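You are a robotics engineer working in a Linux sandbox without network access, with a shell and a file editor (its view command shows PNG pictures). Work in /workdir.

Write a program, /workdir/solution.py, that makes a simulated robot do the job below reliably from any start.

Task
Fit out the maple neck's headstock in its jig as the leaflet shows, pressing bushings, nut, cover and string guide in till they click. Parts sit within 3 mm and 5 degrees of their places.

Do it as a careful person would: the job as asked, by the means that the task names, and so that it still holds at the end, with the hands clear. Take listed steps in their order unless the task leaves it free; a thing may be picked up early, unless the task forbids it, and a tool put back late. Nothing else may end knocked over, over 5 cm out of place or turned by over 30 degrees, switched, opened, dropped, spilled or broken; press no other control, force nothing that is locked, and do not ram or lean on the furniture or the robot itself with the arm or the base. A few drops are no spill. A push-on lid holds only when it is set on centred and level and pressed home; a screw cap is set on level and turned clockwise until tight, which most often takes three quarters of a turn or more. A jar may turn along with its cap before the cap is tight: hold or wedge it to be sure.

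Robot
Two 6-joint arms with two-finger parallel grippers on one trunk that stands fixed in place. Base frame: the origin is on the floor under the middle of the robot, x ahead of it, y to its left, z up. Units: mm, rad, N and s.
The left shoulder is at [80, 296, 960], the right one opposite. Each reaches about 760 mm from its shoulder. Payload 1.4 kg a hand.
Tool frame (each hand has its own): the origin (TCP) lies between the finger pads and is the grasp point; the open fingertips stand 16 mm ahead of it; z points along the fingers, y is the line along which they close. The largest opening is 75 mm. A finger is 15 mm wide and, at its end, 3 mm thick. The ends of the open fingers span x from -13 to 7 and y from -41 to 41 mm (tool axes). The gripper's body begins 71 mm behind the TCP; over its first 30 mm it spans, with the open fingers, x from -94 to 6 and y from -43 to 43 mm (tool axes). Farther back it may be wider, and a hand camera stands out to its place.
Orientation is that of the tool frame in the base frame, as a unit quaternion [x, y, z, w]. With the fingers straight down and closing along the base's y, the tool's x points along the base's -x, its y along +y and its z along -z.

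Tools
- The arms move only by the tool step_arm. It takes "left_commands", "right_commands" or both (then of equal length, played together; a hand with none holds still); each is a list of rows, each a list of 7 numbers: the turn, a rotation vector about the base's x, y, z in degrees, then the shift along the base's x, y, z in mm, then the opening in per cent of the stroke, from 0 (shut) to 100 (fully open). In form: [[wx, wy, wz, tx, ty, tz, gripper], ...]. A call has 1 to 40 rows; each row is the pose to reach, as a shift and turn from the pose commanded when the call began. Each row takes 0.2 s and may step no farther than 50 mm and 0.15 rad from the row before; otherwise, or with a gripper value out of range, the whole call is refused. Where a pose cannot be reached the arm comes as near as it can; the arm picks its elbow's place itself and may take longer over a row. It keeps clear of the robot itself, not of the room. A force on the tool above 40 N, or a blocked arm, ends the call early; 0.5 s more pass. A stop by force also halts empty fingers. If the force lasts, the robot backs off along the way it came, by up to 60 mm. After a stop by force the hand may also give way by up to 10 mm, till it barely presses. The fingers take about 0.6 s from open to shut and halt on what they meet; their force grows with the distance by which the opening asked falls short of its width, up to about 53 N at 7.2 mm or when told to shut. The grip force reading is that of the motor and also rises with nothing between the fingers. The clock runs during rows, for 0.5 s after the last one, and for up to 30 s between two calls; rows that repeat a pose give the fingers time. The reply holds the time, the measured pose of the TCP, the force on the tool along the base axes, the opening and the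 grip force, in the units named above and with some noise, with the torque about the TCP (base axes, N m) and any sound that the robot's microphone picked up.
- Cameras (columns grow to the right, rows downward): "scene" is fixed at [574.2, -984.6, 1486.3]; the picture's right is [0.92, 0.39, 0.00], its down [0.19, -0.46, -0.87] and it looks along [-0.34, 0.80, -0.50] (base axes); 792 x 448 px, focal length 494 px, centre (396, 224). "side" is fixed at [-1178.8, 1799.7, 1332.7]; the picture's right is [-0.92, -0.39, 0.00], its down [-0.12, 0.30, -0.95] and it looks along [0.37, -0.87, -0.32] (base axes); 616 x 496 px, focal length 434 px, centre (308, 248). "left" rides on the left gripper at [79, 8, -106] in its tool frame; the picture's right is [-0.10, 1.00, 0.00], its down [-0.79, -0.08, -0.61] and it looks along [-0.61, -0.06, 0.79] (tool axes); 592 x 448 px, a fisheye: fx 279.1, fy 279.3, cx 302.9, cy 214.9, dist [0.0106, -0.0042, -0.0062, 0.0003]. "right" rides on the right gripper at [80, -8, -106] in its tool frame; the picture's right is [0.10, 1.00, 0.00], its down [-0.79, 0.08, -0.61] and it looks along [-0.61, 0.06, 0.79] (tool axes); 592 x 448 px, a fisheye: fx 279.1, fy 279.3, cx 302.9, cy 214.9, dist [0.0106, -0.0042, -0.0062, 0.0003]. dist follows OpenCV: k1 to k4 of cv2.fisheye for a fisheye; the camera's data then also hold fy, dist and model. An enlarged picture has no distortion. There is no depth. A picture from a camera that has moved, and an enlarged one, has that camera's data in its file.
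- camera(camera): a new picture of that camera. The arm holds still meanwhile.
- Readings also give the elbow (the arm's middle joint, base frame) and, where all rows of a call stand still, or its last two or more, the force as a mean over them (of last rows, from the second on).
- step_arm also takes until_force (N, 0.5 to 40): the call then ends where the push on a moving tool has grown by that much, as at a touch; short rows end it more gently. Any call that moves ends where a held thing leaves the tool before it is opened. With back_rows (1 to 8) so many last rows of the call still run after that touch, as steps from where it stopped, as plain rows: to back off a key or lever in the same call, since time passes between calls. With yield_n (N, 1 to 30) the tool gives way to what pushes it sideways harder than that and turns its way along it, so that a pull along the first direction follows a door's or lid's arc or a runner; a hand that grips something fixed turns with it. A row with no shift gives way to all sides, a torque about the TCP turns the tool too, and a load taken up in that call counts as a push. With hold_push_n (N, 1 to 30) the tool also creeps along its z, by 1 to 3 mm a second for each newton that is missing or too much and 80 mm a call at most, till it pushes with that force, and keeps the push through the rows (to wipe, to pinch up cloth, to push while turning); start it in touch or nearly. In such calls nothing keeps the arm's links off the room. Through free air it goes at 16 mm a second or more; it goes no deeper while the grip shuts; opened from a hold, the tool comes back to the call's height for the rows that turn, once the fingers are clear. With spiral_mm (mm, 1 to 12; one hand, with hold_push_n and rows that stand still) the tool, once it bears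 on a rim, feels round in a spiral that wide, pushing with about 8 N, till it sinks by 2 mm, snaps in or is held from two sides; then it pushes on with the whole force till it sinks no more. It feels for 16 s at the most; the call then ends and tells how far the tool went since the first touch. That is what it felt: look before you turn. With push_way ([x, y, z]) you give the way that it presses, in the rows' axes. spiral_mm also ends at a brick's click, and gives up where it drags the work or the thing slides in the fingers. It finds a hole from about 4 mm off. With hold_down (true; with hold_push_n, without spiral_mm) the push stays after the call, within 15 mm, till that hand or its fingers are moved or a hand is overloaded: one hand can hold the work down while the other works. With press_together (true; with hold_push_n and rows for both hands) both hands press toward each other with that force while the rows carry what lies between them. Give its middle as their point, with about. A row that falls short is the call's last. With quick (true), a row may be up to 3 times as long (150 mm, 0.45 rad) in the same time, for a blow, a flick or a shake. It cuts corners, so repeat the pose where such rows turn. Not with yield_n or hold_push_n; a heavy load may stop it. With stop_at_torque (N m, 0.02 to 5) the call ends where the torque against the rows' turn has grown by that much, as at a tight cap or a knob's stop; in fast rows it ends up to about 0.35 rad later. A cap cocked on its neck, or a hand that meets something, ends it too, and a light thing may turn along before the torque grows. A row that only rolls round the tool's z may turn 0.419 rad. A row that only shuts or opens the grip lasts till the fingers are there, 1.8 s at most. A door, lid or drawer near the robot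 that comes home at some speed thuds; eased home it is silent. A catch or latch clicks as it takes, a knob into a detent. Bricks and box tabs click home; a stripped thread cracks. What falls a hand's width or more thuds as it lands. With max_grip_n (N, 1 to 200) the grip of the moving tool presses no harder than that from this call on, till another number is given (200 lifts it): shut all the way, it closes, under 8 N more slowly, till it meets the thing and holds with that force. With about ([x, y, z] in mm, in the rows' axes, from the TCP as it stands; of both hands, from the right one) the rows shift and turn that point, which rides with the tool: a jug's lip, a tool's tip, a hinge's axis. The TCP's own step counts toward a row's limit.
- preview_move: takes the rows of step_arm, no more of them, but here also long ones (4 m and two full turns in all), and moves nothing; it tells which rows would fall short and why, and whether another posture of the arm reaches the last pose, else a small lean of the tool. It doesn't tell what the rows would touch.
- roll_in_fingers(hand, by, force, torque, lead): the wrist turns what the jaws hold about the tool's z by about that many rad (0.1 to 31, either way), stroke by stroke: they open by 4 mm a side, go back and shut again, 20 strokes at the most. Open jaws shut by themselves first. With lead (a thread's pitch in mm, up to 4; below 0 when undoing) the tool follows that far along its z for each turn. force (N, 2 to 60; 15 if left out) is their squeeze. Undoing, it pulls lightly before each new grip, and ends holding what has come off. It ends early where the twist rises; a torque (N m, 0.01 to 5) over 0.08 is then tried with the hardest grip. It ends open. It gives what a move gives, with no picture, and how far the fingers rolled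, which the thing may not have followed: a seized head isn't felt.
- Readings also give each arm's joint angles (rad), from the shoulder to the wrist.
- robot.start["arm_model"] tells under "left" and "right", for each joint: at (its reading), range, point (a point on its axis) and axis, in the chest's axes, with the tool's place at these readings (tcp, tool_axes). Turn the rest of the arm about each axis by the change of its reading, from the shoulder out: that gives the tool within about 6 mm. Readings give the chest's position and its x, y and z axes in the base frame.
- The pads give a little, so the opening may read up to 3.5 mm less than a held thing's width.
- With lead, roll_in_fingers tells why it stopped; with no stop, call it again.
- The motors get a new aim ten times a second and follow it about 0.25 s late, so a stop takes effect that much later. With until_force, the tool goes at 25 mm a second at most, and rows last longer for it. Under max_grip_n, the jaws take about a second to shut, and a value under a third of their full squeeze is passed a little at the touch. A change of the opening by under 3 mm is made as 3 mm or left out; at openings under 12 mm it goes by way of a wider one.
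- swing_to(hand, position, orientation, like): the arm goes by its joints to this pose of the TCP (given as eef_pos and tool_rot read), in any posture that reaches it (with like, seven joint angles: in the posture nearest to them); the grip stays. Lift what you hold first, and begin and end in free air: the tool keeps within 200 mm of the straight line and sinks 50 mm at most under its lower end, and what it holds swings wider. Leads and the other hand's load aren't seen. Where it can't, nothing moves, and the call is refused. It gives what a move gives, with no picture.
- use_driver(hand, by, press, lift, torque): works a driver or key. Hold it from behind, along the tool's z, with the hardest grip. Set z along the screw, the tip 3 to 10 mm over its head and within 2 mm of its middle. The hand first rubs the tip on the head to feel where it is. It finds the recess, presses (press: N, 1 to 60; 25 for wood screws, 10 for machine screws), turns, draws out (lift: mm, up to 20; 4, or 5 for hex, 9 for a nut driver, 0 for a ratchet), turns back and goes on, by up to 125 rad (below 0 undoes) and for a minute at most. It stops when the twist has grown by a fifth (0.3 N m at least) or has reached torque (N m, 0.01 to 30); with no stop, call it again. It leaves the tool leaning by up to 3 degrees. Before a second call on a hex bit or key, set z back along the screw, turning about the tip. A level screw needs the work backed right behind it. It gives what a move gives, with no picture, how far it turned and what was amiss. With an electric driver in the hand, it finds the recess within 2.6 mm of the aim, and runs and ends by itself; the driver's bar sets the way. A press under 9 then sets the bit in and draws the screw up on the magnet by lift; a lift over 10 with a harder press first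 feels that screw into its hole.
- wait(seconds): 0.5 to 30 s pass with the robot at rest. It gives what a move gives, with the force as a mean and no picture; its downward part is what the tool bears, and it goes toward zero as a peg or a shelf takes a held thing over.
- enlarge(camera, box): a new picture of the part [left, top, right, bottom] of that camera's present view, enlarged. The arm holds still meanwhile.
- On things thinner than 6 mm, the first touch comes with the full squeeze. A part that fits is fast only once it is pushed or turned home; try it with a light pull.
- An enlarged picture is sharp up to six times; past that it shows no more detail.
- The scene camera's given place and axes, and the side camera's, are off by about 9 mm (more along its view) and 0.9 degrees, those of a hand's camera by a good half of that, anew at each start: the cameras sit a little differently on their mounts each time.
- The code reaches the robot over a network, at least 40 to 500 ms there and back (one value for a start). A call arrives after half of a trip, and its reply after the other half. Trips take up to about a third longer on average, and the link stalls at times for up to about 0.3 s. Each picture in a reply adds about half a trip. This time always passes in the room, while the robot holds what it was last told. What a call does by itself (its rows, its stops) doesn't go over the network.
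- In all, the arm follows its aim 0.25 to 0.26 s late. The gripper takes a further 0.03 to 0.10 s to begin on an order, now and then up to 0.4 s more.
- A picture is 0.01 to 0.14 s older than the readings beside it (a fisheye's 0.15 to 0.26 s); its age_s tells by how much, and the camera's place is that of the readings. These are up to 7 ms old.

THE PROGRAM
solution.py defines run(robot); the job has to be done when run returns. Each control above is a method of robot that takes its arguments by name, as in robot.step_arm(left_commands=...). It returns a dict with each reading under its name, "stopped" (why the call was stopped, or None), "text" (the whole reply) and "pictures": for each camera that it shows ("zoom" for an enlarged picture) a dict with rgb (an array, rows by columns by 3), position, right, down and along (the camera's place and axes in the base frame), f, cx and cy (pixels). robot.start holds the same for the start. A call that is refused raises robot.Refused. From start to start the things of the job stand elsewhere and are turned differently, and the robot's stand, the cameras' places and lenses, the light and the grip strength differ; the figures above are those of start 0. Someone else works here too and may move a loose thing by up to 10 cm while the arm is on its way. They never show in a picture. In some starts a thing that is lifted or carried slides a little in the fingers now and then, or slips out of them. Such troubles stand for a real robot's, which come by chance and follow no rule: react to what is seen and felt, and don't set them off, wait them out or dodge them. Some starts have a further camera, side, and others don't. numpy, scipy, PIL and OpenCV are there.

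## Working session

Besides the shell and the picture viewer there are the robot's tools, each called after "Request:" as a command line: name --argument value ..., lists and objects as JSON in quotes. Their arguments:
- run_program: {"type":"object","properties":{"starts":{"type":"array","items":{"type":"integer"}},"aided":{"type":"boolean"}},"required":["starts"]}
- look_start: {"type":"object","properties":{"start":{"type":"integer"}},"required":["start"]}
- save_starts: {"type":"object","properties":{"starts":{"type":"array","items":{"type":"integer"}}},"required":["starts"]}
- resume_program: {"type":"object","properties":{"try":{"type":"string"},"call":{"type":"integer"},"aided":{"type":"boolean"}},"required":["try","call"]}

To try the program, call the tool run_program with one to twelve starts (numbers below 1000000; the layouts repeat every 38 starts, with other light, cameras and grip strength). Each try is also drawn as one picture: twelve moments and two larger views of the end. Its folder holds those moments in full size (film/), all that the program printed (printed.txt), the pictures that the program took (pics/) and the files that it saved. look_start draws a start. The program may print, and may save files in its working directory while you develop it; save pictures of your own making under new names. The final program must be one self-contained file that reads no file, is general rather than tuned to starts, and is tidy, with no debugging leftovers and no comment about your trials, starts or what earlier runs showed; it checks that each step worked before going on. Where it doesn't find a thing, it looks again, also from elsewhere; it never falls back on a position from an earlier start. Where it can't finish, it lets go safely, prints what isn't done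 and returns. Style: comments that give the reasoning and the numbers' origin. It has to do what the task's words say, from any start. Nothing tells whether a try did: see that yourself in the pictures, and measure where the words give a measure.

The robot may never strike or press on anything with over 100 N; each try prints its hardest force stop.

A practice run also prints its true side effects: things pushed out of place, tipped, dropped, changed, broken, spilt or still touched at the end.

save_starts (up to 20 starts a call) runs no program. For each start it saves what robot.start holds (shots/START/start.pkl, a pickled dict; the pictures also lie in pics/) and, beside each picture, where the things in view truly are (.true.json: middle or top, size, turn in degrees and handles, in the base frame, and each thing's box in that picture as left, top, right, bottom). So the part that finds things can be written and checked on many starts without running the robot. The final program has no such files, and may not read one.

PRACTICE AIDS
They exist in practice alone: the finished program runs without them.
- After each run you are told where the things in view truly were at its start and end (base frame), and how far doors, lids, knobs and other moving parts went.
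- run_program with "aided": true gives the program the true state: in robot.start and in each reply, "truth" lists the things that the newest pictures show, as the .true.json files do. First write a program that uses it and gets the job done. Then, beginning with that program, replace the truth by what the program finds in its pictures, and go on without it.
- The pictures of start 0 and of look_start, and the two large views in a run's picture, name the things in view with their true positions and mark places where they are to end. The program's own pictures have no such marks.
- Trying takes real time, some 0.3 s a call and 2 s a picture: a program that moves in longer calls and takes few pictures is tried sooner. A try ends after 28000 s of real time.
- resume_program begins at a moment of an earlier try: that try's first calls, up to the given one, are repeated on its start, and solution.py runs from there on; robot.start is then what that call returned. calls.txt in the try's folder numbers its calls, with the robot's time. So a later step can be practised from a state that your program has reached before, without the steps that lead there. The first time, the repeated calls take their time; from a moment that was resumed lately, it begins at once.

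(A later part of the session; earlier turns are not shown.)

Request:
run_program --starts '[644,645,646,647,648,649,650,651,652,653,654,655]'

```text
start 644: the program ran to its end; ended at 1243 s after 663 calls; force stops 0; side effects: none; picture: runs/073_start644/film.png
truly, at the start (base frame, mm): fretted maple neck middle [254.0, -20.0, 753.0], turned -90.0 degrees; gold machine head middle [354.0, -96.0, 760.0], turned -84.0 degrees; gold machine head middle [381.0, -50.0, 760.0], turned -112.0 degrees; gold machine head middle [344.0, -180.0, 760.0], turned 91.0 degrees; gold machine head middle [354.0, -251.0, 760.0], turned -92.0 degrees; gold machine head middle [349.0, -320.0, 760.0], turned 33.0 degrees; gold machine head middle [318.0, -439.0, 760.0], turned -33.0 degrees; gold bushing middle [362.0, 309.0, 757.0], turned -94.0 degrees; gold bushing middle [371.0, 271.0, 757.0], turned -93.0 degrees; gold bushing middle [367.0, 227.0, 757.0], turned -75.0 degrees; gold bushing middle [375.0, 189.0, 757.0], turned -90.0 degrees; gold bushing middle [361.0, 152.0, 757.0], turned -90.0 degrees; gold bushing middle [367.0, 117.0, 757.0], turned -85.0 degrees; truss rod cover middle [375.0, 65.0, 753.0], turned -90.0 degrees; silver string guide middle [375.0, 23.0, 753.0], turned -90.0 degrees; white string nut middle [375.0, -13.0, 757.0], turned -90.0 degrees
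truly, at the end (base frame, mm): fretted maple neck middle [475.0, -49.0, 784.0], turned -90.0 degrees; gold machine head middle [509.0, -303.0, 777.0], turned -90.0 degrees; gold machine head middle [509.0, -341.0, 777.0], turned -90.0 degrees; gold machine head middle [441.0, -265.0, 777.0], turned 90.0 degrees; gold machine head middle [509.0, -265.0, 777.0], turned -90.0 degrees; gold machine head middle [441.0, -303.0, 777.0], turned 90.0 degrees; gold machine head middle [441.0, -341.0, 777.0], turned 90.0 degrees; gold bushing middle [455.0, -304.0, 783.0], turned 146.0 degrees; gold bushing middle [455.0, -342.0, 783.0], turned 177.0 degrees; gold bushing middle [455.0, -266.0, 783.0], turned -180.0 degrees; gold bushing middle [497.0, -342.0, 783.0], turned -164.0 degrees; gold bushing middle [497.0, -304.0, 783.0], turned -119.0 degrees; gold bushing middle [497.0, -266.0, 783.0], turned -85.0 degrees; truss rod cover middle [475.0, -228.0, 783.0], turned -90.0 degrees; silver string guide middle [476.0, -285.0, 786.0], turned -134.0 degrees; white string nut middle [475.0, -189.0, 797.0], turned -90.0 degrees
The headstock is fitted out.

start 645: the program ran to its end; ended at 1445 s after 664 calls; force stops 0; side effects: none; picture: runs/073_start645/film.png
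truly, at the start (base frame, mm): fretted maple neck middle [313.0, -82.0, 753.0], turned -91.0 degrees; gold machine head middle [475.0, -44.0, 760.0], turned 180.0 degrees; gold machine head middle [413.0, -196.0, 760.0], turned -73.0 degrees; gold machine head middle [476.0, -474.0, 760.0], turned 71.0 degrees; gold machine head middle [424.0, -311.0, 760.0], turned 171.0 degrees; gold machine head middle [405.0, -139.0, 760.0], turned -70.0 degrees; gold machine head middle [392.0, -448.0, 760.0], turned 176.0 degrees; gold bushing middle [414.0, 262.0, 757.0], turned -90.0 degrees; gold bushing middle [436.0, 230.0, 757.0], turned -90.0 degrees; gold bushing middle [432.0, 180.0, 757.0], turned -81.0 degrees; gold bushing middle [428.0, 148.0, 757.0], turned -102.0 degrees; gold bushing middle [425.0, 102.0, 757.0], turned -90.0 degrees; gold bushing middle [417.0, 60.0, 757.0], turned -94.0 degrees; truss rod cover middle [425.0, 15.0, 753.0], turned -90.0 degrees; silver string guide middle [425.0, -27.0, 753.0], turned -90.0 degrees; white string nut middle [425.0, -63.0, 757.0], turned -90.0 degrees
truly, at the end (base frame, mm): fretted maple neck middle [524.0, -97.0, 784.0], turned -90.0 degrees; gold machine head middle [491.0, -391.0, 777.0], turned 90.0 degrees; gold machine head middle [559.0, -315.0, 777.0], turned -90.0 degrees; gold machine head middle [491.0, -315.0, 777.0], turned 90.0 degrees; gold machine head middle [491.0, -353.0, 777.0], turned 90.0 degrees; gold machine head middle [559.0, -353.0, 777.0], turned -90.0 degrees; gold machine head middle [559.0, -391.0, 777.0], turned -90.0 degrees; gold bushing middle [504.0, -352.0, 783.0], turned -135.0 degrees; gold bushing middle [504.0, -390.0, 783.0], turned -71.0 degrees; gold bushing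 middle [504.0, -314.0, 783.0], turned -154.0 degrees; gold bushing middle [546.0, -390.0, 783.0], turned -146.0 degrees; gold bushing middle [546.0, -352.0, 783.0], turned -135.0 degrees; gold bushing middle [546.0, -314.0, 783.0], turned -138.0 degrees; truss rod cover middle [525.0, -276.0, 783.0], turned -89.0 degrees; silver string guide middle [525.0, -333.0, 786.0], turned -119.0 degrees; white string nut middle [524.0, -237.0, 797.0], turned -90.0 degrees
The headstock is fitted out.

start 646: the program ran to its end; ended at 1634 s after 803 calls; force stops 0; side effects: none; picture: runs/073_start646/film.png
truly, at the start (base frame, mm): fretted maple neck middle [406.0, 137.0, 753.0], turned -90.0 degrees; gold machine head middle [500.0, 94.0, 760.0], turned -75.0 degrees; gold machine head middle [508.0, 4.0, 760.0], turned -113.0 degrees; gold machine head middle [575.0, -28.0, 760.0], turned 179.0 degrees; gold machine head middle [534.0, -140.0, 760.0], turned -105.0 degrees; gold machine head middle [704.0, -242.0, 760.0], turned -175.0 degrees; gold machine head middle [530.0, -186.0, 760.0], turned 97.0 degrees; gold bushing middle [537.0, 444.0, 757.0], turned -85.0 degrees; gold bushing middle [525.0, 413.0, 757.0], turned -90.0 degrees; gold bushing middle [525.0, 376.0, 757.0], turned -90.0 degrees; gold bushing middle [535.0, 343.0, 757.0], turned -84.0 degrees; gold bushing middle [523.0, 311.0, 757.0], turned -77.0 degrees; gold bushing middle [514.0, 262.0, 757.0], turned -92.0 degrees; truss rod cover middle [525.0, 215.0, 753.0], turned -90.0 degrees; white string nut middle [525.0, 137.0, 757.0], turned -90.0 degrees; black lead middle [440.0, -395.0, 743.0]
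truly, at the end (base frame, mm): fretted maple neck middle [625.0, 103.0, 784.0], turned -90.0 degrees; gold machine head middle [659.0, -152.0, 777.0], turned -90.0 degrees; gold machine head middle [659.0, -190.0, 777.0], turned -90.0 degrees; gold machine head middle [591.0, -152.0, 777.0], turned 90.0 degrees; gold machine head middle [659.0, -114.0, 777.0], turned -90.0 degrees; gold machine head middle [591.0, -190.0, 777.0], turned 90.0 degrees; gold machine head middle [591.0, -114.0, 777.0], turned 90.0 degrees; gold bushing middle [605.0, -152.0, 783.0], turned -128.0 degrees; gold bushing middle [647.0, -114.0, 783.0], turned 174.0 degrees; gold bushing middle [647.0, -190.0, 783.0], turned 165.0 degrees; gold bushing middle [605.0, -114.0, 783.0], turned -178.0 degrees; gold bushing middle [605.0, -190.0, 783.0], turned -91.0 degrees; gold bushing middle [647.0, -152.0, 783.0], turned -168.0 degrees; truss rod cover middle [625.0, -76.0, 783.0], turned -90.0 degrees; silver string guide middle [626.0, -133.0, 786.0], turned -118.0 degrees; white string nut middle [625.0, -37.0, 797.0], turned -90.0 degrees
The headstock is fitted out.

start 647: the program ran to its end; ended at 1290 s after 664 calls; force stops 0; side effects: none; picture: runs/073_start647/film.png
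truly, at the start (base frame, mm): fretted maple neck middle [375.0, -33.0, 753.0], turned -88.0 degrees; gold machine head middle [459.0, -73.0, 760.0], turned 143.0 degrees; gold machine head middle [493.0, -153.0, 760.0], turned -99.0 degrees; gold machine head middle [466.0, -207.0, 760.0], turned -97.0 degrees; gold machine head middle [499.0, -258.0, 760.0], turned -122.0 degrees; gold machine head middle [639.0, -431.0, 760.0], turned 34.0 degrees; gold machine head middle [481.0, -359.0, 760.0], turned -99.0 degrees; gold bushing middle [465.0, 310.0, 757.0], turned -96.0 degrees; gold bushing middle [464.0, 259.0, 757.0], turned -92.0 degrees; gold bushing middle [483.0, 220.0, 757.0], turned 16.0 degrees; gold bushing middle [475.0, 189.0, 757.0], turned -90.0 degrees; gold bushing middle [463.0, 145.0, 757.0], turned -84.0 degrees; gold bushing middle [475.0, 115.0, 757.0], turned -90.0 degrees; truss rod cover middle [475.0, 65.0, 753.0], turned -90.0 degrees; silver string guide middle [475.0, 23.0, 753.0], turned -90.0 degrees; white string nut middle [475.0, -13.0, 757.0], turned -90.0 degrees
truly, at the end (base frame, mm): fretted maple neck middle [575.0, -47.0, 784.0], turned -90.0 degrees; gold machine head middle [541.0, -264.0, 777.0], turned 90.0 degrees; gold machine head middle [609.0, -340.0, 777.0], turned -90.0 degrees; gold machine head middle [609.0, -302.0, 777.0], turned -90.0 degrees; gold machine head middle [541.0, -302.0, 777.0], turned 90.0 degrees; gold machine head middle [541.0, -340.0, 777.0], turned 90.0 degrees; gold machine head middle [609.0, -264.0, 777.0], turned -90.0 degrees; gold bushing middle [554.0, -264.0, 783.0], turned -117.0 degrees; gold bushing middle [596.0, -340.0, 783.0], turned 176.0 degrees; gold bushing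 middle [554.0, -340.0, 783.0], turned -13.0 degrees; gold bushing middle [554.0, -302.0, 783.0], turned -90.0 degrees; gold bushing middle [596.0, -302.0, 783.0], turned -132.0 degrees; gold bushing middle [596.0, -264.0, 783.0], turned -120.0 degrees; truss rod cover middle [575.0, -226.0, 783.0], turned -90.0 degrees; silver string guide middle [575.0, -283.0, 786.0], turned -134.0 degrees; white string nut middle [575.0, -187.0, 797.0], turned -90.0 degrees
The headstock is fitted out.

start 648: the program ran to its end; ended at 1751 s after 819 calls; force stops 0; side effects: none; picture: runs/073_start648/film.png
truly, at the start (base frame, mm): fretted maple neck middle [417.0, -57.0, 753.0], turned -92.0 degrees; gold machine head middle [565.0, 137.0, 760.0], turned 175.0 degrees; gold machine head middle [543.0, -101.0, 760.0], turned 167.0 degrees; gold machine head middle [512.0, -13.0, 760.0], turned -131.0 degrees; gold machine head middle [555.0, -394.0, 760.0], turned -144.0 degrees; gold machine head middle [543.0, -184.0, 760.0], turned 16.0 degrees; gold machine head middle [536.0, -269.0, 760.0], turned 109.0 degrees; gold bushing middle [511.0, 359.0, 757.0], turned -85.0 degrees; gold bushing middle [531.0, 308.0, 757.0], turned -77.0 degrees; gold bushing middle [526.0, 269.0, 757.0], turned -88.0 degrees; gold bushing middle [525.0, 239.0, 757.0], turned -90.0 degrees; gold bushing middle [535.0, 207.0, 757.0], turned -81.0 degrees; gold bushing middle [528.0, 157.0, 757.0], turned -87.0 degrees; truss rod cover middle [525.0, 115.0, 753.0], turned -90.0 degrees; white string nut middle [525.0, 37.0, 757.0], turned -90.0 degrees; black lead middle [440.0, -495.0, 743.0]
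truly, at the end (base frame, mm): fretted maple neck middle [625.0, 2.0, 784.0], turned -90.0 degrees; gold machine head middle [591.0, -291.0, 777.0], turned 90.0 degrees; gold machine head middle [591.0, -253.0, 777.0], turned 90.0 degrees; gold machine head middle [659.0, -253.0, 777.0], turned -90.0 degrees; gold machine head middle [659.0, -215.0, 777.0], turned -90.0 degrees; gold machine head middle [659.0, -291.0, 777.0], turned -90.0 degrees; gold machine head middle [591.0, -215.0, 777.0], turned 90.0 degrees; gold bushing middle [646.0, -253.0, 783.0], turned -163.0 degrees; gold bushing middle [646.0, -215.0, 783.0], turned -139.0 degrees; gold bushing middle [603.0, -291.0, 783.0], turned -134.0 degrees; gold bushing middle [604.0, -215.0, 783.0], turned -134.0 degrees; gold bushing middle [604.0, -253.0, 783.0], turned -170.0 degrees; gold bushing middle [645.0, -291.0, 783.0], turned -131.0 degrees; truss rod cover middle [625.0, -177.0, 783.0], turned -90.0 degrees; silver string guide middle [625.0, -234.0, 786.0], turned -135.0 degrees; white string nut middle [625.0, -138.0, 797.0], turned -90.0 degrees
The headstock is fitted out.

start 649: the program ran to its end; ended at 1615 s after 879 calls; force stops 0; side effects: none; picture: runs/073_start649/film.png
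truly, at the start (base frame, mm): fretted maple neck middle [415.0, 17.0, 753.0], turned -91.0 degrees; gold machine head middle [540.0, -34.0, 760.0], turned -6.0 degrees; gold machine head middle [502.0, -92.0, 760.0], turned -88.0 degrees; gold machine head middle [507.0, -155.0, 760.0], turned -99.0 degrees; gold machine head middle [531.0, -198.0, 760.0], turned -89.0 degrees; gold machine head middle [550.0, -254.0, 760.0], turned -53.0 degrees; gold machine head middle [515.0, -380.0, 760.0], turned 90.0 degrees; gold bushing middle [512.0, 363.0, 757.0], turned -92.0 degrees; gold bushing middle [523.0, 327.0, 757.0], turned -98.0 degrees; gold bushing middle [530.0, 295.0, 757.0], turned -95.0 degrees; gold bushing middle [525.0, 239.0, 757.0], turned -89.0 degrees; gold bushing middle [514.0, 202.0, 757.0], turned -95.0 degrees; gold bushing middle [533.0, 168.0, 757.0], turned -83.0 degrees; truss rod cover middle [525.0, 115.0, 753.0], turned -90.0 degrees; silver string guide middle [525.0, 73.0, 753.0], turned -90.0 degrees; white string nut middle [525.0, 37.0, 757.0], turned -90.0 degrees
truly, at the end (base frame, mm): fretted maple neck middle [624.0, 3.0, 784.0], turned -90.0 degrees; gold machine head middle [591.0, -252.0, 777.0], turned 90.0 degrees; gold machine head middle [659.0, -252.0, 777.0], turned -90.0 degrees; gold machine head middle [659.0, -290.0, 777.0], turned -90.0 degrees; gold machine head middle [659.0, -214.0, 777.0], turned -90.0 degrees; gold machine head middle [591.0, -290.0, 777.0], turned 90.0 degrees; gold machine head middle [591.0, -214.0, 777.0], turned 90.0 degrees; gold bushing middle [603.0, -214.0, 783.0], turned -150.0 degrees; gold bushing middle [604.0, -252.0, 783.0], turned -131.0 degrees; gold bushing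 middle [604.0, -290.0, 783.0], turned -108.0 degrees; gold bushing middle [646.0, -252.0, 783.0], turned 180.0 degrees; gold bushing middle [645.0, -214.0, 783.0], turned 177.0 degrees; gold bushing middle [646.0, -290.0, 783.0], turned -179.0 degrees; truss rod cover middle [624.0, -176.0, 783.0], turned -90.0 degrees; silver string guide middle [625.0, -233.0, 786.0], turned -134.0 degrees; white string nut middle [624.0, -137.0, 797.0], turned -90.0 degrees
The headstock is fitted out.

start 650: the program ran to its end; ended at 1502 s after 779 calls; force stops 0; side effects: none; picture: runs/073_start650/film.png
truly, at the start (base frame, mm): fretted maple neck middle [380.0, 52.0, 753.0], turned -90.0 degrees; gold machine head middle [493.0, 11.0, 760.0], turned 142.0 degrees; gold machine head middle [469.0, -43.0, 760.0], turned -100.0 degrees; gold machine head middle [463.0, -96.0, 760.0], turned -88.0 degrees; gold machine head middle [312.0, -87.0, 760.0], turned 175.0 degrees; gold machine head middle [419.0, -328.0, 760.0], turned 145.0 degrees; gold machine head middle [475.0, -198.0, 760.0], turned 96.0 degrees; gold bushing middle [483.0, 405.0, 757.0], turned -85.0 degrees; gold bushing middle [476.0, 371.0, 757.0], turned -101.0 degrees; gold bushing middle [483.0, 320.0, 757.0], turned -92.0 degrees; gold bushing middle [475.0, 289.0, 757.0], turned -90.0 degrees; gold bushing middle [487.0, 256.0, 757.0], turned -93.0 degrees; gold bushing middle [475.0, 215.0, 757.0], turned -90.0 degrees; truss rod cover middle [475.0, 165.0, 753.0], turned -90.0 degrees; silver string guide middle [475.0, 123.0, 753.0], turned -90.0 degrees; white string nut middle [475.0, 87.0, 757.0], turned -90.0 degrees
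truly, at the end (base frame, mm): fretted maple neck middle [575.0, 53.0, 784.0], turned -90.0 degrees; gold machine head middle [541.0, -240.0, 777.0], turned 90.0 degrees; gold machine head middle [609.0, -202.0, 777.0], turned -90.0 degrees; gold machine head middle [609.0, -164.0, 777.0], turned -90.0 degrees; gold machine head middle [541.0, -202.0, 777.0], turned 90.0 degrees; gold machine head middle [609.0, -240.0, 777.0], turned -90.0 degrees; gold machine head middle [541.0, -164.0, 777.0], turned 90.0 degrees; gold bushing middle [596.0, -164.0, 783.0], turned 166.0 degrees; gold bushing middle [554.0, -240.0, 783.0], turned 158.0 degrees; gold bushing middle [554.0, -202.0, 783.0], turned -150.0 degrees; gold bushing middle [554.0, -164.0, 783.0], turned 165.0 degrees; gold bushing middle [596.0, -240.0, 783.0], turned 177.0 degrees; gold bushing middle [596.0, -202.0, 783.0], turned -166.0 degrees; truss rod cover middle [575.0, -126.0, 783.0], turned -90.0 degrees; silver string guide middle [575.0, -183.0, 786.0], turned -119.0 degrees; white string nut middle [575.0, -87.0, 797.0], turned -90.0 degrees
The headstock is fitted out.

start 651: the program ran to its end; ended at 1484 s after 755 calls; force stops 0; side effects: none; picture: runs/073_start651/film.png
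truly, at the start (base frame, mm): fretted maple neck middle [307.0, 2.0, 753.0], turned -90.0 degrees; gold machine head middle [445.0, -334.0, 760.0], turned -18.0 degrees; gold machine head middle [453.0, -18.0, 760.0], turned 96.0 degrees; gold machine head middle [395.0, -259.0, 760.0], turned -86.0 degrees; gold machine head middle [392.0, -187.0, 760.0], turned 165.0 degrees; gold machine head middle [400.0, -122.0, 760.0], turned -62.0 degrees; gold machine head middle [469.0, -120.0, 760.0], turned -167.0 degrees; gold bushing middle [430.0, 362.0, 757.0], turned -78.0 degrees; gold bushing middle [430.0, 326.0, 757.0], turned -86.0 degrees; gold bushing middle [418.0, 292.0, 757.0], turned -94.0 degrees; gold bushing middle [418.0, 246.0, 757.0], turned -94.0 degrees; gold bushing middle [419.0, 209.0, 757.0], turned -96.0 degrees; gold bushing middle [415.0, 155.0, 757.0], turned -96.0 degrees; truss rod cover middle [425.0, 115.0, 753.0], turned -90.0 degrees; silver string guide middle [425.0, 73.0, 753.0], turned -90.0 degrees; white string nut middle [425.0, 37.0, 757.0], turned -90.0 degrees
truly, at the end (base frame, mm): fretted maple neck middle [525.0, 3.0, 784.0], turned -90.0 degrees; gold machine head middle [559.0, -291.0, 777.0], turned -90.0 degrees; gold machine head middle [491.0, -215.0, 777.0], turned 90.0 degrees; gold machine head middle [559.0, -253.0, 777.0], turned -90.0 degrees; gold machine head middle [491.0, -253.0, 777.0], turned 90.0 degrees; gold machine head middle [559.0, -215.0, 777.0], turned -90.0 degrees; gold machine head middle [491.0, -291.0, 777.0], turned 90.0 degrees; gold bushing middle [504.0, -214.0, 783.0], turned 131.0 degrees; gold bushing middle [504.0, -252.0, 783.0], turned 111.0 degrees; gold bushing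 middle [504.0, -290.0, 783.0], turned -125.0 degrees; gold bushing middle [546.0, -290.0, 783.0], turned 179.0 degrees; gold bushing middle [546.0, -252.0, 783.0], turned -172.0 degrees; gold bushing middle [546.0, -214.0, 783.0], turned -140.0 degrees; truss rod cover middle [525.0, -176.0, 783.0], turned -89.0 degrees; silver string guide middle [525.0, -233.0, 786.0], turned -134.0 degrees; white string nut middle [525.0, -137.0, 797.0], turned -90.0 degrees
The headstock is fitted out.

start 652: the program ran to its end; ended at 1702 s after 800 calls; force stops 0; side effects: none; picture: runs/073_start652/film.png
truly, at the start (base frame, mm): fretted maple neck middle [424.0, -28.0, 753.0], turned -93.0 degrees; gold machine head middle [522.0, 28.0, 760.0], turned 149.0 degrees; gold machine head middle [536.0, -42.0, 760.0], turned -130.0 degrees; gold machine head middle [535.0, -105.0, 760.0], turned -87.0 degrees; gold machine head middle [522.0, -143.0, 760.0], turned -82.0 degrees; gold machine head middle [605.0, -316.0, 760.0], turned -76.0 degrees; gold machine head middle [535.0, -246.0, 760.0], turned 132.0 degrees; gold bushing middle [517.0, 399.0, 757.0], turned -92.0 degrees; gold bushing middle [511.0, 366.0, 757.0], turned -92.0 degrees; gold bushing middle [532.0, 325.0, 757.0], turned -93.0 degrees; gold bushing middle [525.0, 289.0, 757.0], turned -90.0 degrees; gold bushing middle [525.0, 252.0, 757.0], turned -90.0 degrees; gold bushing middle [513.0, 219.0, 757.0], turned -86.0 degrees; truss rod cover middle [525.0, 165.0, 753.0], turned -90.0 degrees; silver string guide middle [525.0, 123.0, 753.0], turned -90.0 degrees
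truly, at the end (base frame, mm): fretted maple neck middle [625.0, 53.0, 784.0], turned -90.0 degrees; gold machine head middle [591.0, -202.0, 777.0], turned 90.0 degrees; gold machine head middle [591.0, -240.0, 777.0], turned 90.0 degrees; gold machine head middle [659.0, -164.0, 777.0], turned -90.0 degrees; gold machine head middle [659.0, -202.0, 777.0], turned -90.0 degrees; gold machine head middle [659.0, -240.0, 777.0], turned -90.0 degrees; gold machine head middle [591.0, -164.0, 777.0], turned 90.0 degrees; gold bushing middle [603.0, -202.0, 783.0], turned 148.0 degrees; gold bushing middle [603.0, -240.0, 783.0], turned 165.0 degrees; gold bushing middle [645.0, -202.0, 783.0], turned -170.0 degrees; gold bushing middle [646.0, -164.0, 783.0], turned -166.0 degrees; gold bushing middle [604.0, -164.0, 783.0], turned -178.0 degrees; gold bushing middle [645.0, -240.0, 783.0], turned -163.0 degrees; truss rod cover middle [625.0, -126.0, 783.0], turned -90.0 degrees; silver string guide middle [625.0, -183.0, 786.0], turned -120.0 degrees; white string nut middle [625.0, -87.0, 797.0], turned -90.0 degrees
The headstock is fitted out.

start 653: the program ran to its end; ended at 1519 s after 765 calls; force stops 0; side effects: none; picture: runs/073_start653/film.png
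truly, at the start (base frame, mm): fretted maple neck middle [356.0, -10.0, 753.0], turned -90.0 degrees; gold machine head middle [440.0, -76.0, 760.0], turned 11.0 degrees; gold machine head middle [441.0, 3.0, 760.0], turned 75.0 degrees; gold machine head middle [433.0, -139.0, 760.0], turned -82.0 degrees; gold machine head middle [464.0, -190.0, 760.0], turned 115.0 degrees; gold machine head middle [460.0, -272.0, 760.0], turned 10.0 degrees; gold machine head middle [528.0, -370.0, 760.0], turned -35.0 degrees; gold bushing middle [465.0, 354.0, 757.0], turned -84.0 degrees; gold bushing middle [469.0, 321.0, 757.0], turned -104.0 degrees; gold bushing middle [466.0, 274.0, 757.0], turned -90.0 degrees; gold bushing middle [475.0, 239.0, 757.0], turned -90.0 degrees; gold bushing middle [488.0, 208.0, 757.0], turned -89.0 degrees; gold bushing middle [481.0, 156.0, 757.0], turned -86.0 degrees; truss rod cover middle [475.0, 115.0, 753.0], turned -90.0 degrees; silver string guide middle [475.0, 73.0, 753.0], turned -90.0 degrees; white string nut middle [475.0, 37.0, 757.0], turned -90.0 degrees
truly, at the end (base frame, mm): fretted maple neck middle [574.0, 2.0, 784.0], turned -90.0 degrees; gold machine head middle [609.0, -291.0, 777.0], turned -90.0 degrees; gold machine head middle [541.0, -253.0, 777.0], turned 90.0 degrees; gold machine head middle [609.0, -215.0, 777.0], turned -90.0 degrees; gold machine head middle [541.0, -215.0, 777.0], turned 90.0 degrees; gold machine head middle [541.0, -291.0, 777.0], turned 90.0 degrees; gold machine head middle [609.0, -253.0, 777.0], turned -90.0 degrees; gold bushing middle [595.0, -291.0, 783.0], turned -173.0 degrees; gold bushing middle [553.0, -291.0, 783.0], turned -135.0 degrees; gold bushing middle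 [595.0, -215.0, 783.0], turned -180.0 degrees; gold bushing middle [595.0, -253.0, 783.0], turned -165.0 degrees; gold bushing middle [553.0, -215.0, 783.0], turned -133.0 degrees; gold bushing middle [553.0, -253.0, 783.0], turned -118.0 degrees; truss rod cover middle [574.0, -177.0, 783.0], turned -91.0 degrees; silver string guide middle [574.0, -234.0, 786.0], turned -136.0 degrees; white string nut middle [574.0, -138.0, 797.0], turned -90.0 degrees
The headstock is fitted out.

start 654: the program ran to its end; ended at 1158 s after 638 calls; force stops 0; side effects: none; picture: runs/073_start654/film.png
truly, at the start (base frame, mm): fretted maple neck middle [273.0, -46.0, 753.0], turned -90.0 degrees; gold machine head middle [366.0, -180.0, 760.0], turned -64.0 degrees; gold machine head middle [350.0, -118.0, 760.0], turned -170.0 degrees; gold machine head middle [296.0, -419.0, 760.0], turned 89.0 degrees; gold machine head middle [363.0, -255.0, 760.0], turned -81.0 degrees; gold machine head middle [373.0, -324.0, 760.0], turned -87.0 degrees; gold machine head middle [515.0, -427.0, 760.0], turned 115.0 degrees; gold bushing middle [385.0, 303.0, 757.0], turned -98.0 degrees; gold bushing middle [364.0, 261.0, 757.0], turned -93.0 degrees; gold bushing middle [375.0, 226.0, 757.0], turned -90.0 degrees; gold bushing middle [363.0, 193.0, 757.0], turned -85.0 degrees; gold bushing middle [383.0, 149.0, 757.0], turned -78.0 degrees; gold bushing middle [375.0, 115.0, 757.0], turned -90.0 degrees; truss rod cover middle [375.0, 65.0, 753.0], turned -90.0 degrees; silver string guide middle [375.0, 23.0, 753.0], turned -90.0 degrees; white string nut middle [375.0, -13.0, 757.0], turned -90.0 degrees
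truly, at the end (base frame, mm): fretted maple neck middle [475.0, -47.0, 784.0], turned -90.0 degrees; gold machine head middle [509.0, -303.0, 777.0], turned -90.0 degrees; gold machine head middle [441.0, -341.0, 777.0], turned 90.0 degrees; gold machine head middle [441.0, -265.0, 777.0], turned 90.0 degrees; gold machine head middle [509.0, -265.0, 777.0], turned -90.0 degrees; gold machine head middle [509.0, -341.0, 777.0], turned -90.0 degrees; gold machine head middle [441.0, -303.0, 777.0], turned 90.0 degrees; gold bushing middle [453.0, -264.0, 783.0], turned 125.0 degrees; gold bushing middle [453.0, -340.0, 783.0], turned 103.0 degrees; gold bushing middle [453.0, -302.0, 783.0], turned 151.0 degrees; gold bushing middle [495.0, -340.0, 783.0], turned -113.0 degrees; gold bushing middle [495.0, -302.0, 783.0], turned -78.0 degrees; gold bushing middle [495.0, -264.0, 783.0], turned -119.0 degrees; truss rod cover middle [474.0, -226.0, 783.0], turned -89.0 degrees; silver string guide middle [474.0, -283.0, 786.0], turned -135.0 degrees; white string nut middle [474.0, -188.0, 797.0], turned -90.0 degrees
The headstock is fitted out.

start 655: the program ran to its end; ended at 1539 s after 778 calls; force stops 0; side effects: none; picture: runs/073_start655/film.png
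truly, at the start (base frame, mm): fretted maple neck middle [277.0, 29.0, 753.0], turned -88.0 degrees; gold machine head middle [418.0, -6.0, 760.0], turned -169.0 degrees; gold machine head middle [376.0, -95.0, 760.0], turned -123.0 degrees; gold machine head middle [293.0, -360.0, 760.0], turned 155.0 degrees; gold machine head middle [377.0, -235.0, 760.0], turned -93.0 degrees; gold machine head middle [411.0, -396.0, 760.0], turned -70.0 degrees; gold machine head middle [385.0, -335.0, 760.0], turned 15.0 degrees; gold bushing middle [383.0, 350.0, 757.0], turned -97.0 degrees; gold bushing middle [361.0, 309.0, 757.0], turned -91.0 degrees; gold bushing middle [375.0, 276.0, 757.0], turned -90.0 degrees; gold bushing middle [367.0, 234.0, 757.0], turned -86.0 degrees; gold bushing middle [367.0, 200.0, 757.0], turned -91.0 degrees; gold bushing middle [375.0, 165.0, 757.0], turned -90.0 degrees; truss rod cover middle [375.0, 115.0, 753.0], turned -90.0 degrees; silver string guide middle [375.0, 73.0, 753.0], turned -90.0 degrees; white string nut middle [375.0, 37.0, 757.0], turned -90.0 degrees
truly, at the end (base frame, mm): fretted maple neck middle [475.0, 3.0, 784.0], turned -90.0 degrees; gold machine head middle [441.0, -253.0, 777.0], turned 90.0 degrees; gold machine head middle [509.0, -291.0, 777.0], turned -90.0 degrees; gold machine head middle [441.0, -291.0, 777.0], turned 90.0 degrees; gold machine head middle [509.0, -215.0, 777.0], turned -90.0 degrees; gold machine head middle [509.0, -253.0, 777.0], turned -90.0 degrees; gold machine head middle [441.0, -215.0, 777.0], turned 90.0 degrees; gold bushing middle [454.0, -252.0, 783.0], turned 132.0 degrees; gold bushing middle [496.0, -290.0, 783.0], turned 135.0 degrees; gold bushing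 middle [454.0, -214.0, 783.0], turned 120.0 degrees; gold bushing middle [454.0, -290.0, 783.0], turned 106.0 degrees; gold bushing middle [496.0, -252.0, 783.0], turned -155.0 degrees; gold bushing middle [496.0, -214.0, 783.0], turned -149.0 degrees; truss rod cover middle [475.0, -176.0, 783.0], turned -90.0 degrees; silver string guide middle [475.0, -233.0, 786.0], turned -120.0 degrees; white string nut middle [475.0, -137.0, 797.0], turned -90.0 degrees
The headstock is fitted out.
```

```bash
cd /workdir && grep -n -i -E "trial|\btries\b|\bruns\b|earlier|practice|debug|TODO|truth|aided|starts? [0-9]|pickle|open\(|imwrite|\.save\(" solution.py; echo ---; grep -n -E "^(import|from) " solution.py; echo ---; sed -n 1,24p solution.py; echo ...; sed -n 2279,2364p solution.py
```

```text
1206:            tries = [turned(shift(*spot[:2], level) @ rest, spot, kind.yaws(rest)) for rest in rests]
1208:                found = [recognise(kind, view, [T], 3, level + 0.7) for T in propped(kind, view, tries, reach, level)]
1210:                found = [recognise(kind, view, poses, reach, level + 0.7) for poses in tries]
---
16:import collections
17:import contextlib
18:import dataclasses
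19:import functools
20:import itertools
22:import cv2
23:import numpy as np
24:from scipy.spatial import ConvexHull
25:from scipy.spatial.transform import Rotation
---
"""Fit out a guitar neck's headstock in its jig.

The leaflet's order: six machine heads into the jig's pockets, the neck over their posts, and then
six bushings, the nut, the truss rod cover and the string guide, each pressed in till it clicks.

The fits leave well under 1 mm of play, and the arms read some mm and degrees off. So:
- Things are found by fitting models of their edges to enlarged pictures from the hand cameras.
- The same fits calibrate the arms, and every command makes up for the joints' friction.
- Before a part goes in, one picture shows it in the fingers together with its hole. It enters
  tipped, so that the hole's wall lines it up, and it is pressed home with the fingertips.
- Each step is checked. A part that was moved, has slipped or has fallen is looked for and taken anew.

Units are mm, N and rad; named tilts, yaws and rolls are in degrees. Poses are 4 x 4 matrices in the
base frame, unless another frame is named.
"""
import collections
import contextlib
import dataclasses
import functools
import itertools

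import cv2
import numpy as np
from scipy.spatial import ConvexHull
...
class Job(Hands):
    """The leaflet's steps."""

    def fill(self, kind, base, seats, middle):
        """Fit a part in each seat, and check them all together."""
        parts = self.bench.all_of(kind)
        for _ in range(4):
            for seat in seats:
                if not any(part.seat is not None and norm((part.seat - seat)[:3, 3]) < 1 for part in parts):
                    self.install(kind, base, seat)
            views = self.views_of(base, middle)
            astray = [part for part in parts if not self.is_seated(views, part, base.T @ part.seat)]
            if kind.press is not None:  # these have clicked, or were seen to be home
                return
            # Handling a part that is well seated can only do harm, so a doubt is first checked from close by.
            astray = [part for part in astray
                      if not self.is_seated(self.views_of(base, part.seat[:3, 3]), part, base.T @ part.seat)]
            if not astray:
                return
            for part in astray:
                part.lose(part.T[:3, 3])
        raise Failure(f'not every {kind.name} stays in its place')

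    def fit_heads(self):
        self.fill(HEADS, self.bench.jig, HEAD_SEATS, (0, 0, PLATE))

    def lower_neck(self):
        for _ in range(4):
            carrier = NeckCarry(self)
            try:
                return carrier.run()
            except Failure:
                carrier.retreat()
            self.find_neck(carrier.start, 30)
            self.fit_heads()
        raise Failure('the neck does not go onto the jig')

    def fit_on_neck(self, kind):
        seats = NECK_SEATS[kind]
        self.fill(kind, self.bench.neck, seats, np.mean(seats, 0)[:3, 3])

    def finish(self):
        """Lay down whatever is still in a hand, and take the hands away."""
        for arm in self.busy:
            with contextlib.suppress(Failure):
                if arm.part:
                    self.put_away(arm)
            with contextlib.suppress(Failure):
                if arm.held is not None:  # the neck, or a part that could not be carried off: straight down with it
                    place = arm.tool()[:3, 3]
                    hang = place[2] - (arm.tool() @ arm.held)[2, 3]
                    arm.load = 0
                    arm.move(raised(arm.tool(), min(0, self.bench.ground(place) + max(hang, 18) - place[2])), 4)
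                    arm.grip(min(arm.width + 16, 75))
                    arm.held = None
        for arm in self.busy:
            try:
                arm.travel(self.rest_pose(arm), CRUISE + 30)
            except Failure:
                with contextlib.suppress(Failure):
                    arm.swing(arm.angles(self.rest_pose(arm)))
        self.busy = []

    def steps(self):
        return [('finding the things', lambda: (self.calibrate(), self.survey())),
                ('the machine heads', self.fit_heads),
                ('the neck', self.lower_neck),
                ('the bushings', lambda: self.fit_on_neck(BUSHINGS)),
                ('the nut', lambda: self.fit_on_neck(NUTS)),
                ('the truss rod cover', lambda: self.fit_on_neck(COVERS)),
                ('the string guide', lambda: self.fit_on_neck(GUIDES))]


def run(robot):
    job = Job(robot)
    steps, setbacks = job.steps(), 0
    while steps and setbacks < 5:  # a step that is begun again leaves alone what it has done
        try:
            steps[0][1]()
            steps.pop(0)
        except Exception as failure:  # whatever has gone wrong, the hands must be freed
            print(f'Trouble with {steps[0][0]}: {failure}.')
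            setbacks += 1
            job.finish()
    job.finish()
    print('Not done: ' + ', '.join(name for name, _ in steps) if steps else 'The headstock is fitted out.')
```

Request:
run_program --starts '[656,657]'

```text
start 656: the program ran to its end; ended at 1680 s after 810 calls; force stops 0; side effects: none; picture: runs/074_start656/film.png
truly, at the start (base frame, mm): fretted maple neck middle [378.0, -29.0, 753.0], turned -91.0 degrees; gold machine head middle [512.0, 14.0, 760.0], turned -173.0 degrees; gold machine head middle [463.0, 9.0, 760.0], turned 148.0 degrees; gold machine head middle [480.0, -121.0, 760.0], turned -121.0 degrees; gold machine head middle [479.0, -189.0, 760.0], turned 140.0 degrees; gold machine head middle [465.0, -55.0, 760.0], turned 98.0 degrees; gold machine head middle [601.0, -330.0, 760.0], turned -103.0 degrees; gold bushing middle [475.0, 414.0, 757.0], turned -94.0 degrees; gold bushing middle [488.0, 381.0, 757.0], turned -86.0 degrees; gold bushing middle [472.0, 339.0, 757.0], turned -87.0 degrees; gold bushing middle [483.0, 301.0, 757.0], turned -82.0 degrees; gold bushing middle [469.0, 257.0, 757.0], turned -84.0 degrees; gold bushing middle [486.0, 220.0, 757.0], turned -89.0 degrees; truss rod cover middle [475.0, 165.0, 753.0], turned -90.0 degrees; silver string guide middle [475.0, 123.0, 753.0], turned -90.0 degrees; white string nut middle [475.0, 87.0, 757.0], turned -90.0 degrees
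truly, at the end (base frame, mm): fretted maple neck middle [575.0, 52.0, 784.0], turned -90.0 degrees; gold machine head middle [541.0, -241.0, 777.0], turned 90.0 degrees; gold machine head middle [541.0, -203.0, 777.0], turned 90.0 degrees; gold machine head middle [609.0, -203.0, 777.0], turned -90.0 degrees; gold machine head middle [609.0, -241.0, 777.0], turned -90.0 degrees; gold machine head middle [541.0, -165.0, 777.0], turned 90.0 degrees; gold machine head middle [609.0, -165.0, 777.0], turned -90.0 degrees; gold bushing middle [553.0, -165.0, 783.0], turned 112.0 degrees; gold bushing middle [595.0, -241.0, 783.0], turned 154.0 degrees; gold bushing middle [553.0, -241.0, 783.0], turned -145.0 degrees; gold bushing middle [553.0, -203.0, 783.0], turned 133.0 degrees; gold bushing middle [595.0, -165.0, 783.0], turned -171.0 degrees; gold bushing middle [595.0, -203.0, 783.0], turned 167.0 degrees; truss rod cover middle [574.0, -127.0, 783.0], turned -89.0 degrees; silver string guide middle [574.0, -184.0, 786.0], turned -120.0 degrees; white string nut middle [574.0, -88.0, 797.0], turned -90.0 degrees
The headstock is fitted out.

start 657: the program ran to its end; ended at 1320 s after 649 calls; force stops 0; side effects: none; picture: runs/074_start657/film.png
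truly, at the start (base frame, mm): fretted maple neck middle [317.0, -125.0, 753.0], turned -92.0 degrees; gold machine head middle [441.0, -124.0, 760.0], turned -30.0 degrees; gold machine head middle [395.0, -211.0, 760.0], turned -9.0 degrees; gold machine head middle [449.0, -223.0, 760.0], turned -113.0 degrees; gold machine head middle [430.0, -288.0, 760.0], turned -102.0 degrees; gold machine head middle [421.0, -505.0, 760.0], turned -119.0 degrees; gold machine head middle [409.0, -346.0, 760.0], turned -157.0 degrees; gold bushing middle [434.0, 245.0, 757.0], turned -94.0 degrees; gold bushing middle [425.0, 213.0, 757.0], turned -90.0 degrees; gold bushing middle [425.0, 176.0, 757.0], turned -90.0 degrees; gold bushing middle [425.0, 139.0, 757.0], turned -90.0 degrees; gold bushing middle [419.0, 107.0, 757.0], turned -98.0 degrees; gold bushing middle [432.0, 68.0, 757.0], turned -88.0 degrees; truss rod cover middle [425.0, 15.0, 753.0], turned -90.0 degrees; silver string guide middle [425.0, -27.0, 753.0], turned -90.0 degrees; white string nut middle [425.0, -66.0, 757.0], turned -92.0 degrees
truly, at the end (base frame, mm): fretted maple neck middle [524.0, -97.0, 784.0], turned -90.0 degrees; gold machine head middle [559.0, -391.0, 777.0], turned -90.0 degrees; gold machine head middle [491.0, -315.0, 777.0], turned 90.0 degrees; gold machine head middle [491.0, -391.0, 777.0], turned 90.0 degrees; gold machine head middle [559.0, -353.0, 777.0], turned -90.0 degrees; gold machine head middle [559.0, -315.0, 777.0], turned -90.0 degrees; gold machine head middle [491.0, -353.0, 777.0], turned 90.0 degrees; gold bushing middle [503.0, -390.0, 783.0], turned -165.0 degrees; gold bushing middle [503.0, -352.0, 783.0], turned 135.0 degrees; gold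 bushing middle [503.0, -314.0, 783.0], turned 180.0 degrees; gold bushing middle [545.0, -352.0, 783.0], turned -179.0 degrees; gold bushing middle [545.0, -390.0, 783.0], turned -141.0 degrees; gold bushing middle [545.0, -314.0, 783.0], turned -87.0 degrees; truss rod cover middle [524.0, -276.0, 783.0], turned -90.0 degrees; silver string guide middle [524.0, -333.0, 786.0], turned -121.0 degrees; white string nut middle [524.0, -237.0, 797.0], turned -90.0 degrees
The headstock is fitted out.
```

```bash
cd /workdir && cmp solution.py dev/final_v3.py && echo unchanged && cat runs/07[1-4]_*/printed.txt | sort | uniq -c; cat runs/07[1-4]_*/calls.txt | cut -d' ' -f4- | cut -c1-90 | sed -E 's/[0-9.]+/N/g' | sort | uniq -c | sort -rn | head -12; python3 - <<'E'
import glob,re
from PIL import Image, ImageDraw
tiles=[]
for s in range(644,658):
    fs=sorted(glob.glob(f'runs/07[34]_start{s}/pics/*.png'),key=lambda f:int(re.findall(r'/(\d+)_',f)[-1]))
    if not fs: continue
    im=Image.open(fs[-1]).convert('RGB'); im.thumbnail((300,300))
    t=Image.new('RGB',(300,300)); t.paste(im,(0,0)); ImageDraw.Draw(t).text((4,4),f'{s}',fill=(255,0,0))
    tiles.append(t)
S=Image.new('RGB',(1500,900))
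for i,t in enumerate(tiles): S.paste(t,(300*(i%5),300*(i//5)))
S.save('v/a.png')
E
```

```text
unchanged
     38 The headstock is fitted out.
  22319 step_arm
   6084 enlarge
    140 camera
    112 swing_to
```

View /workdir/v/a.png

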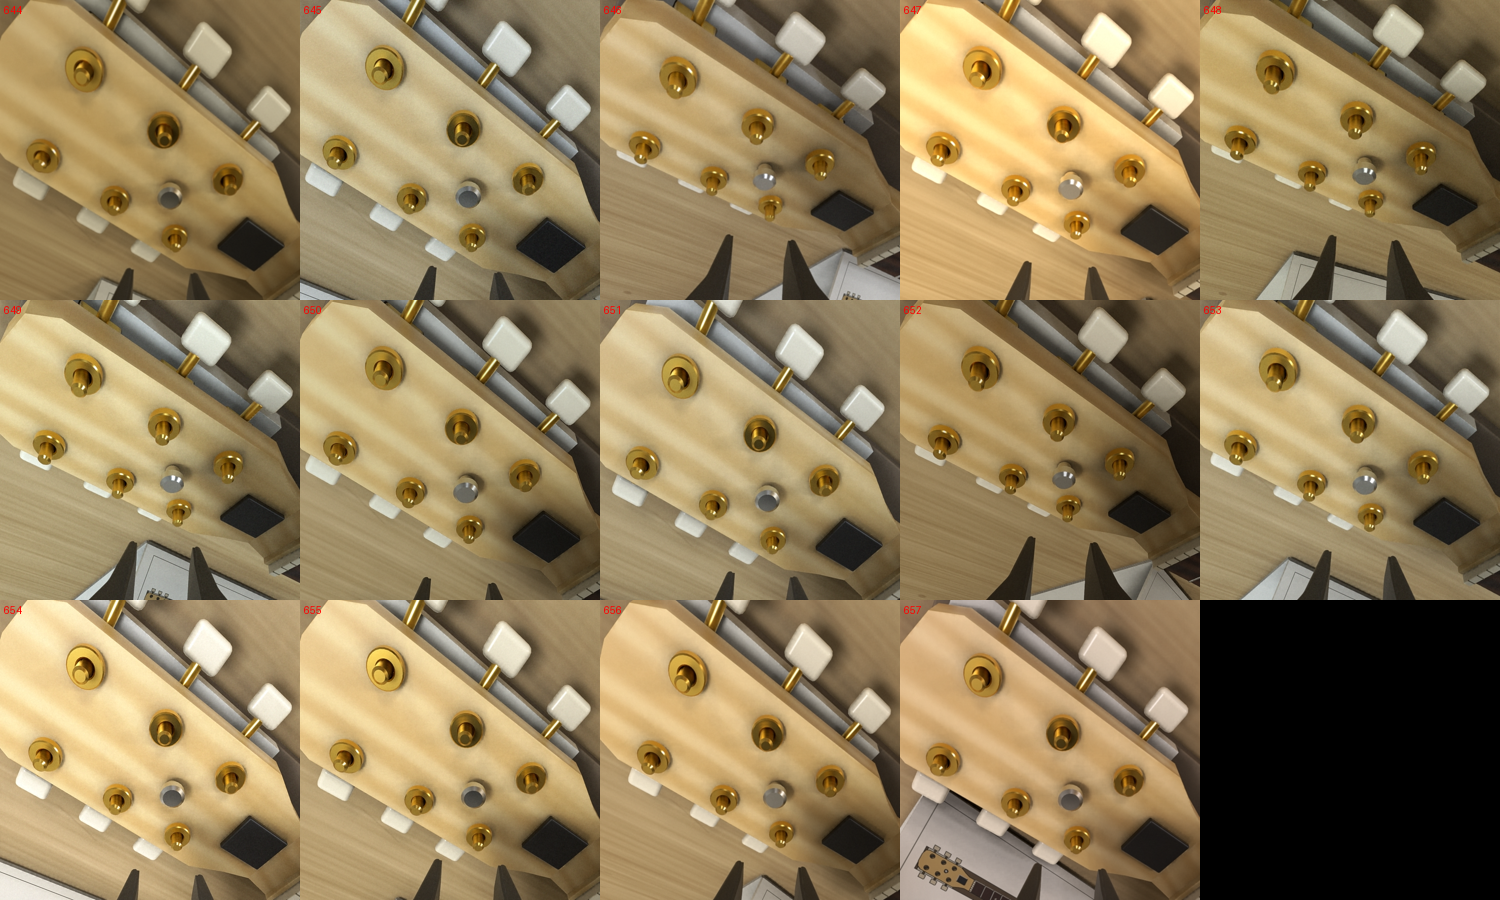

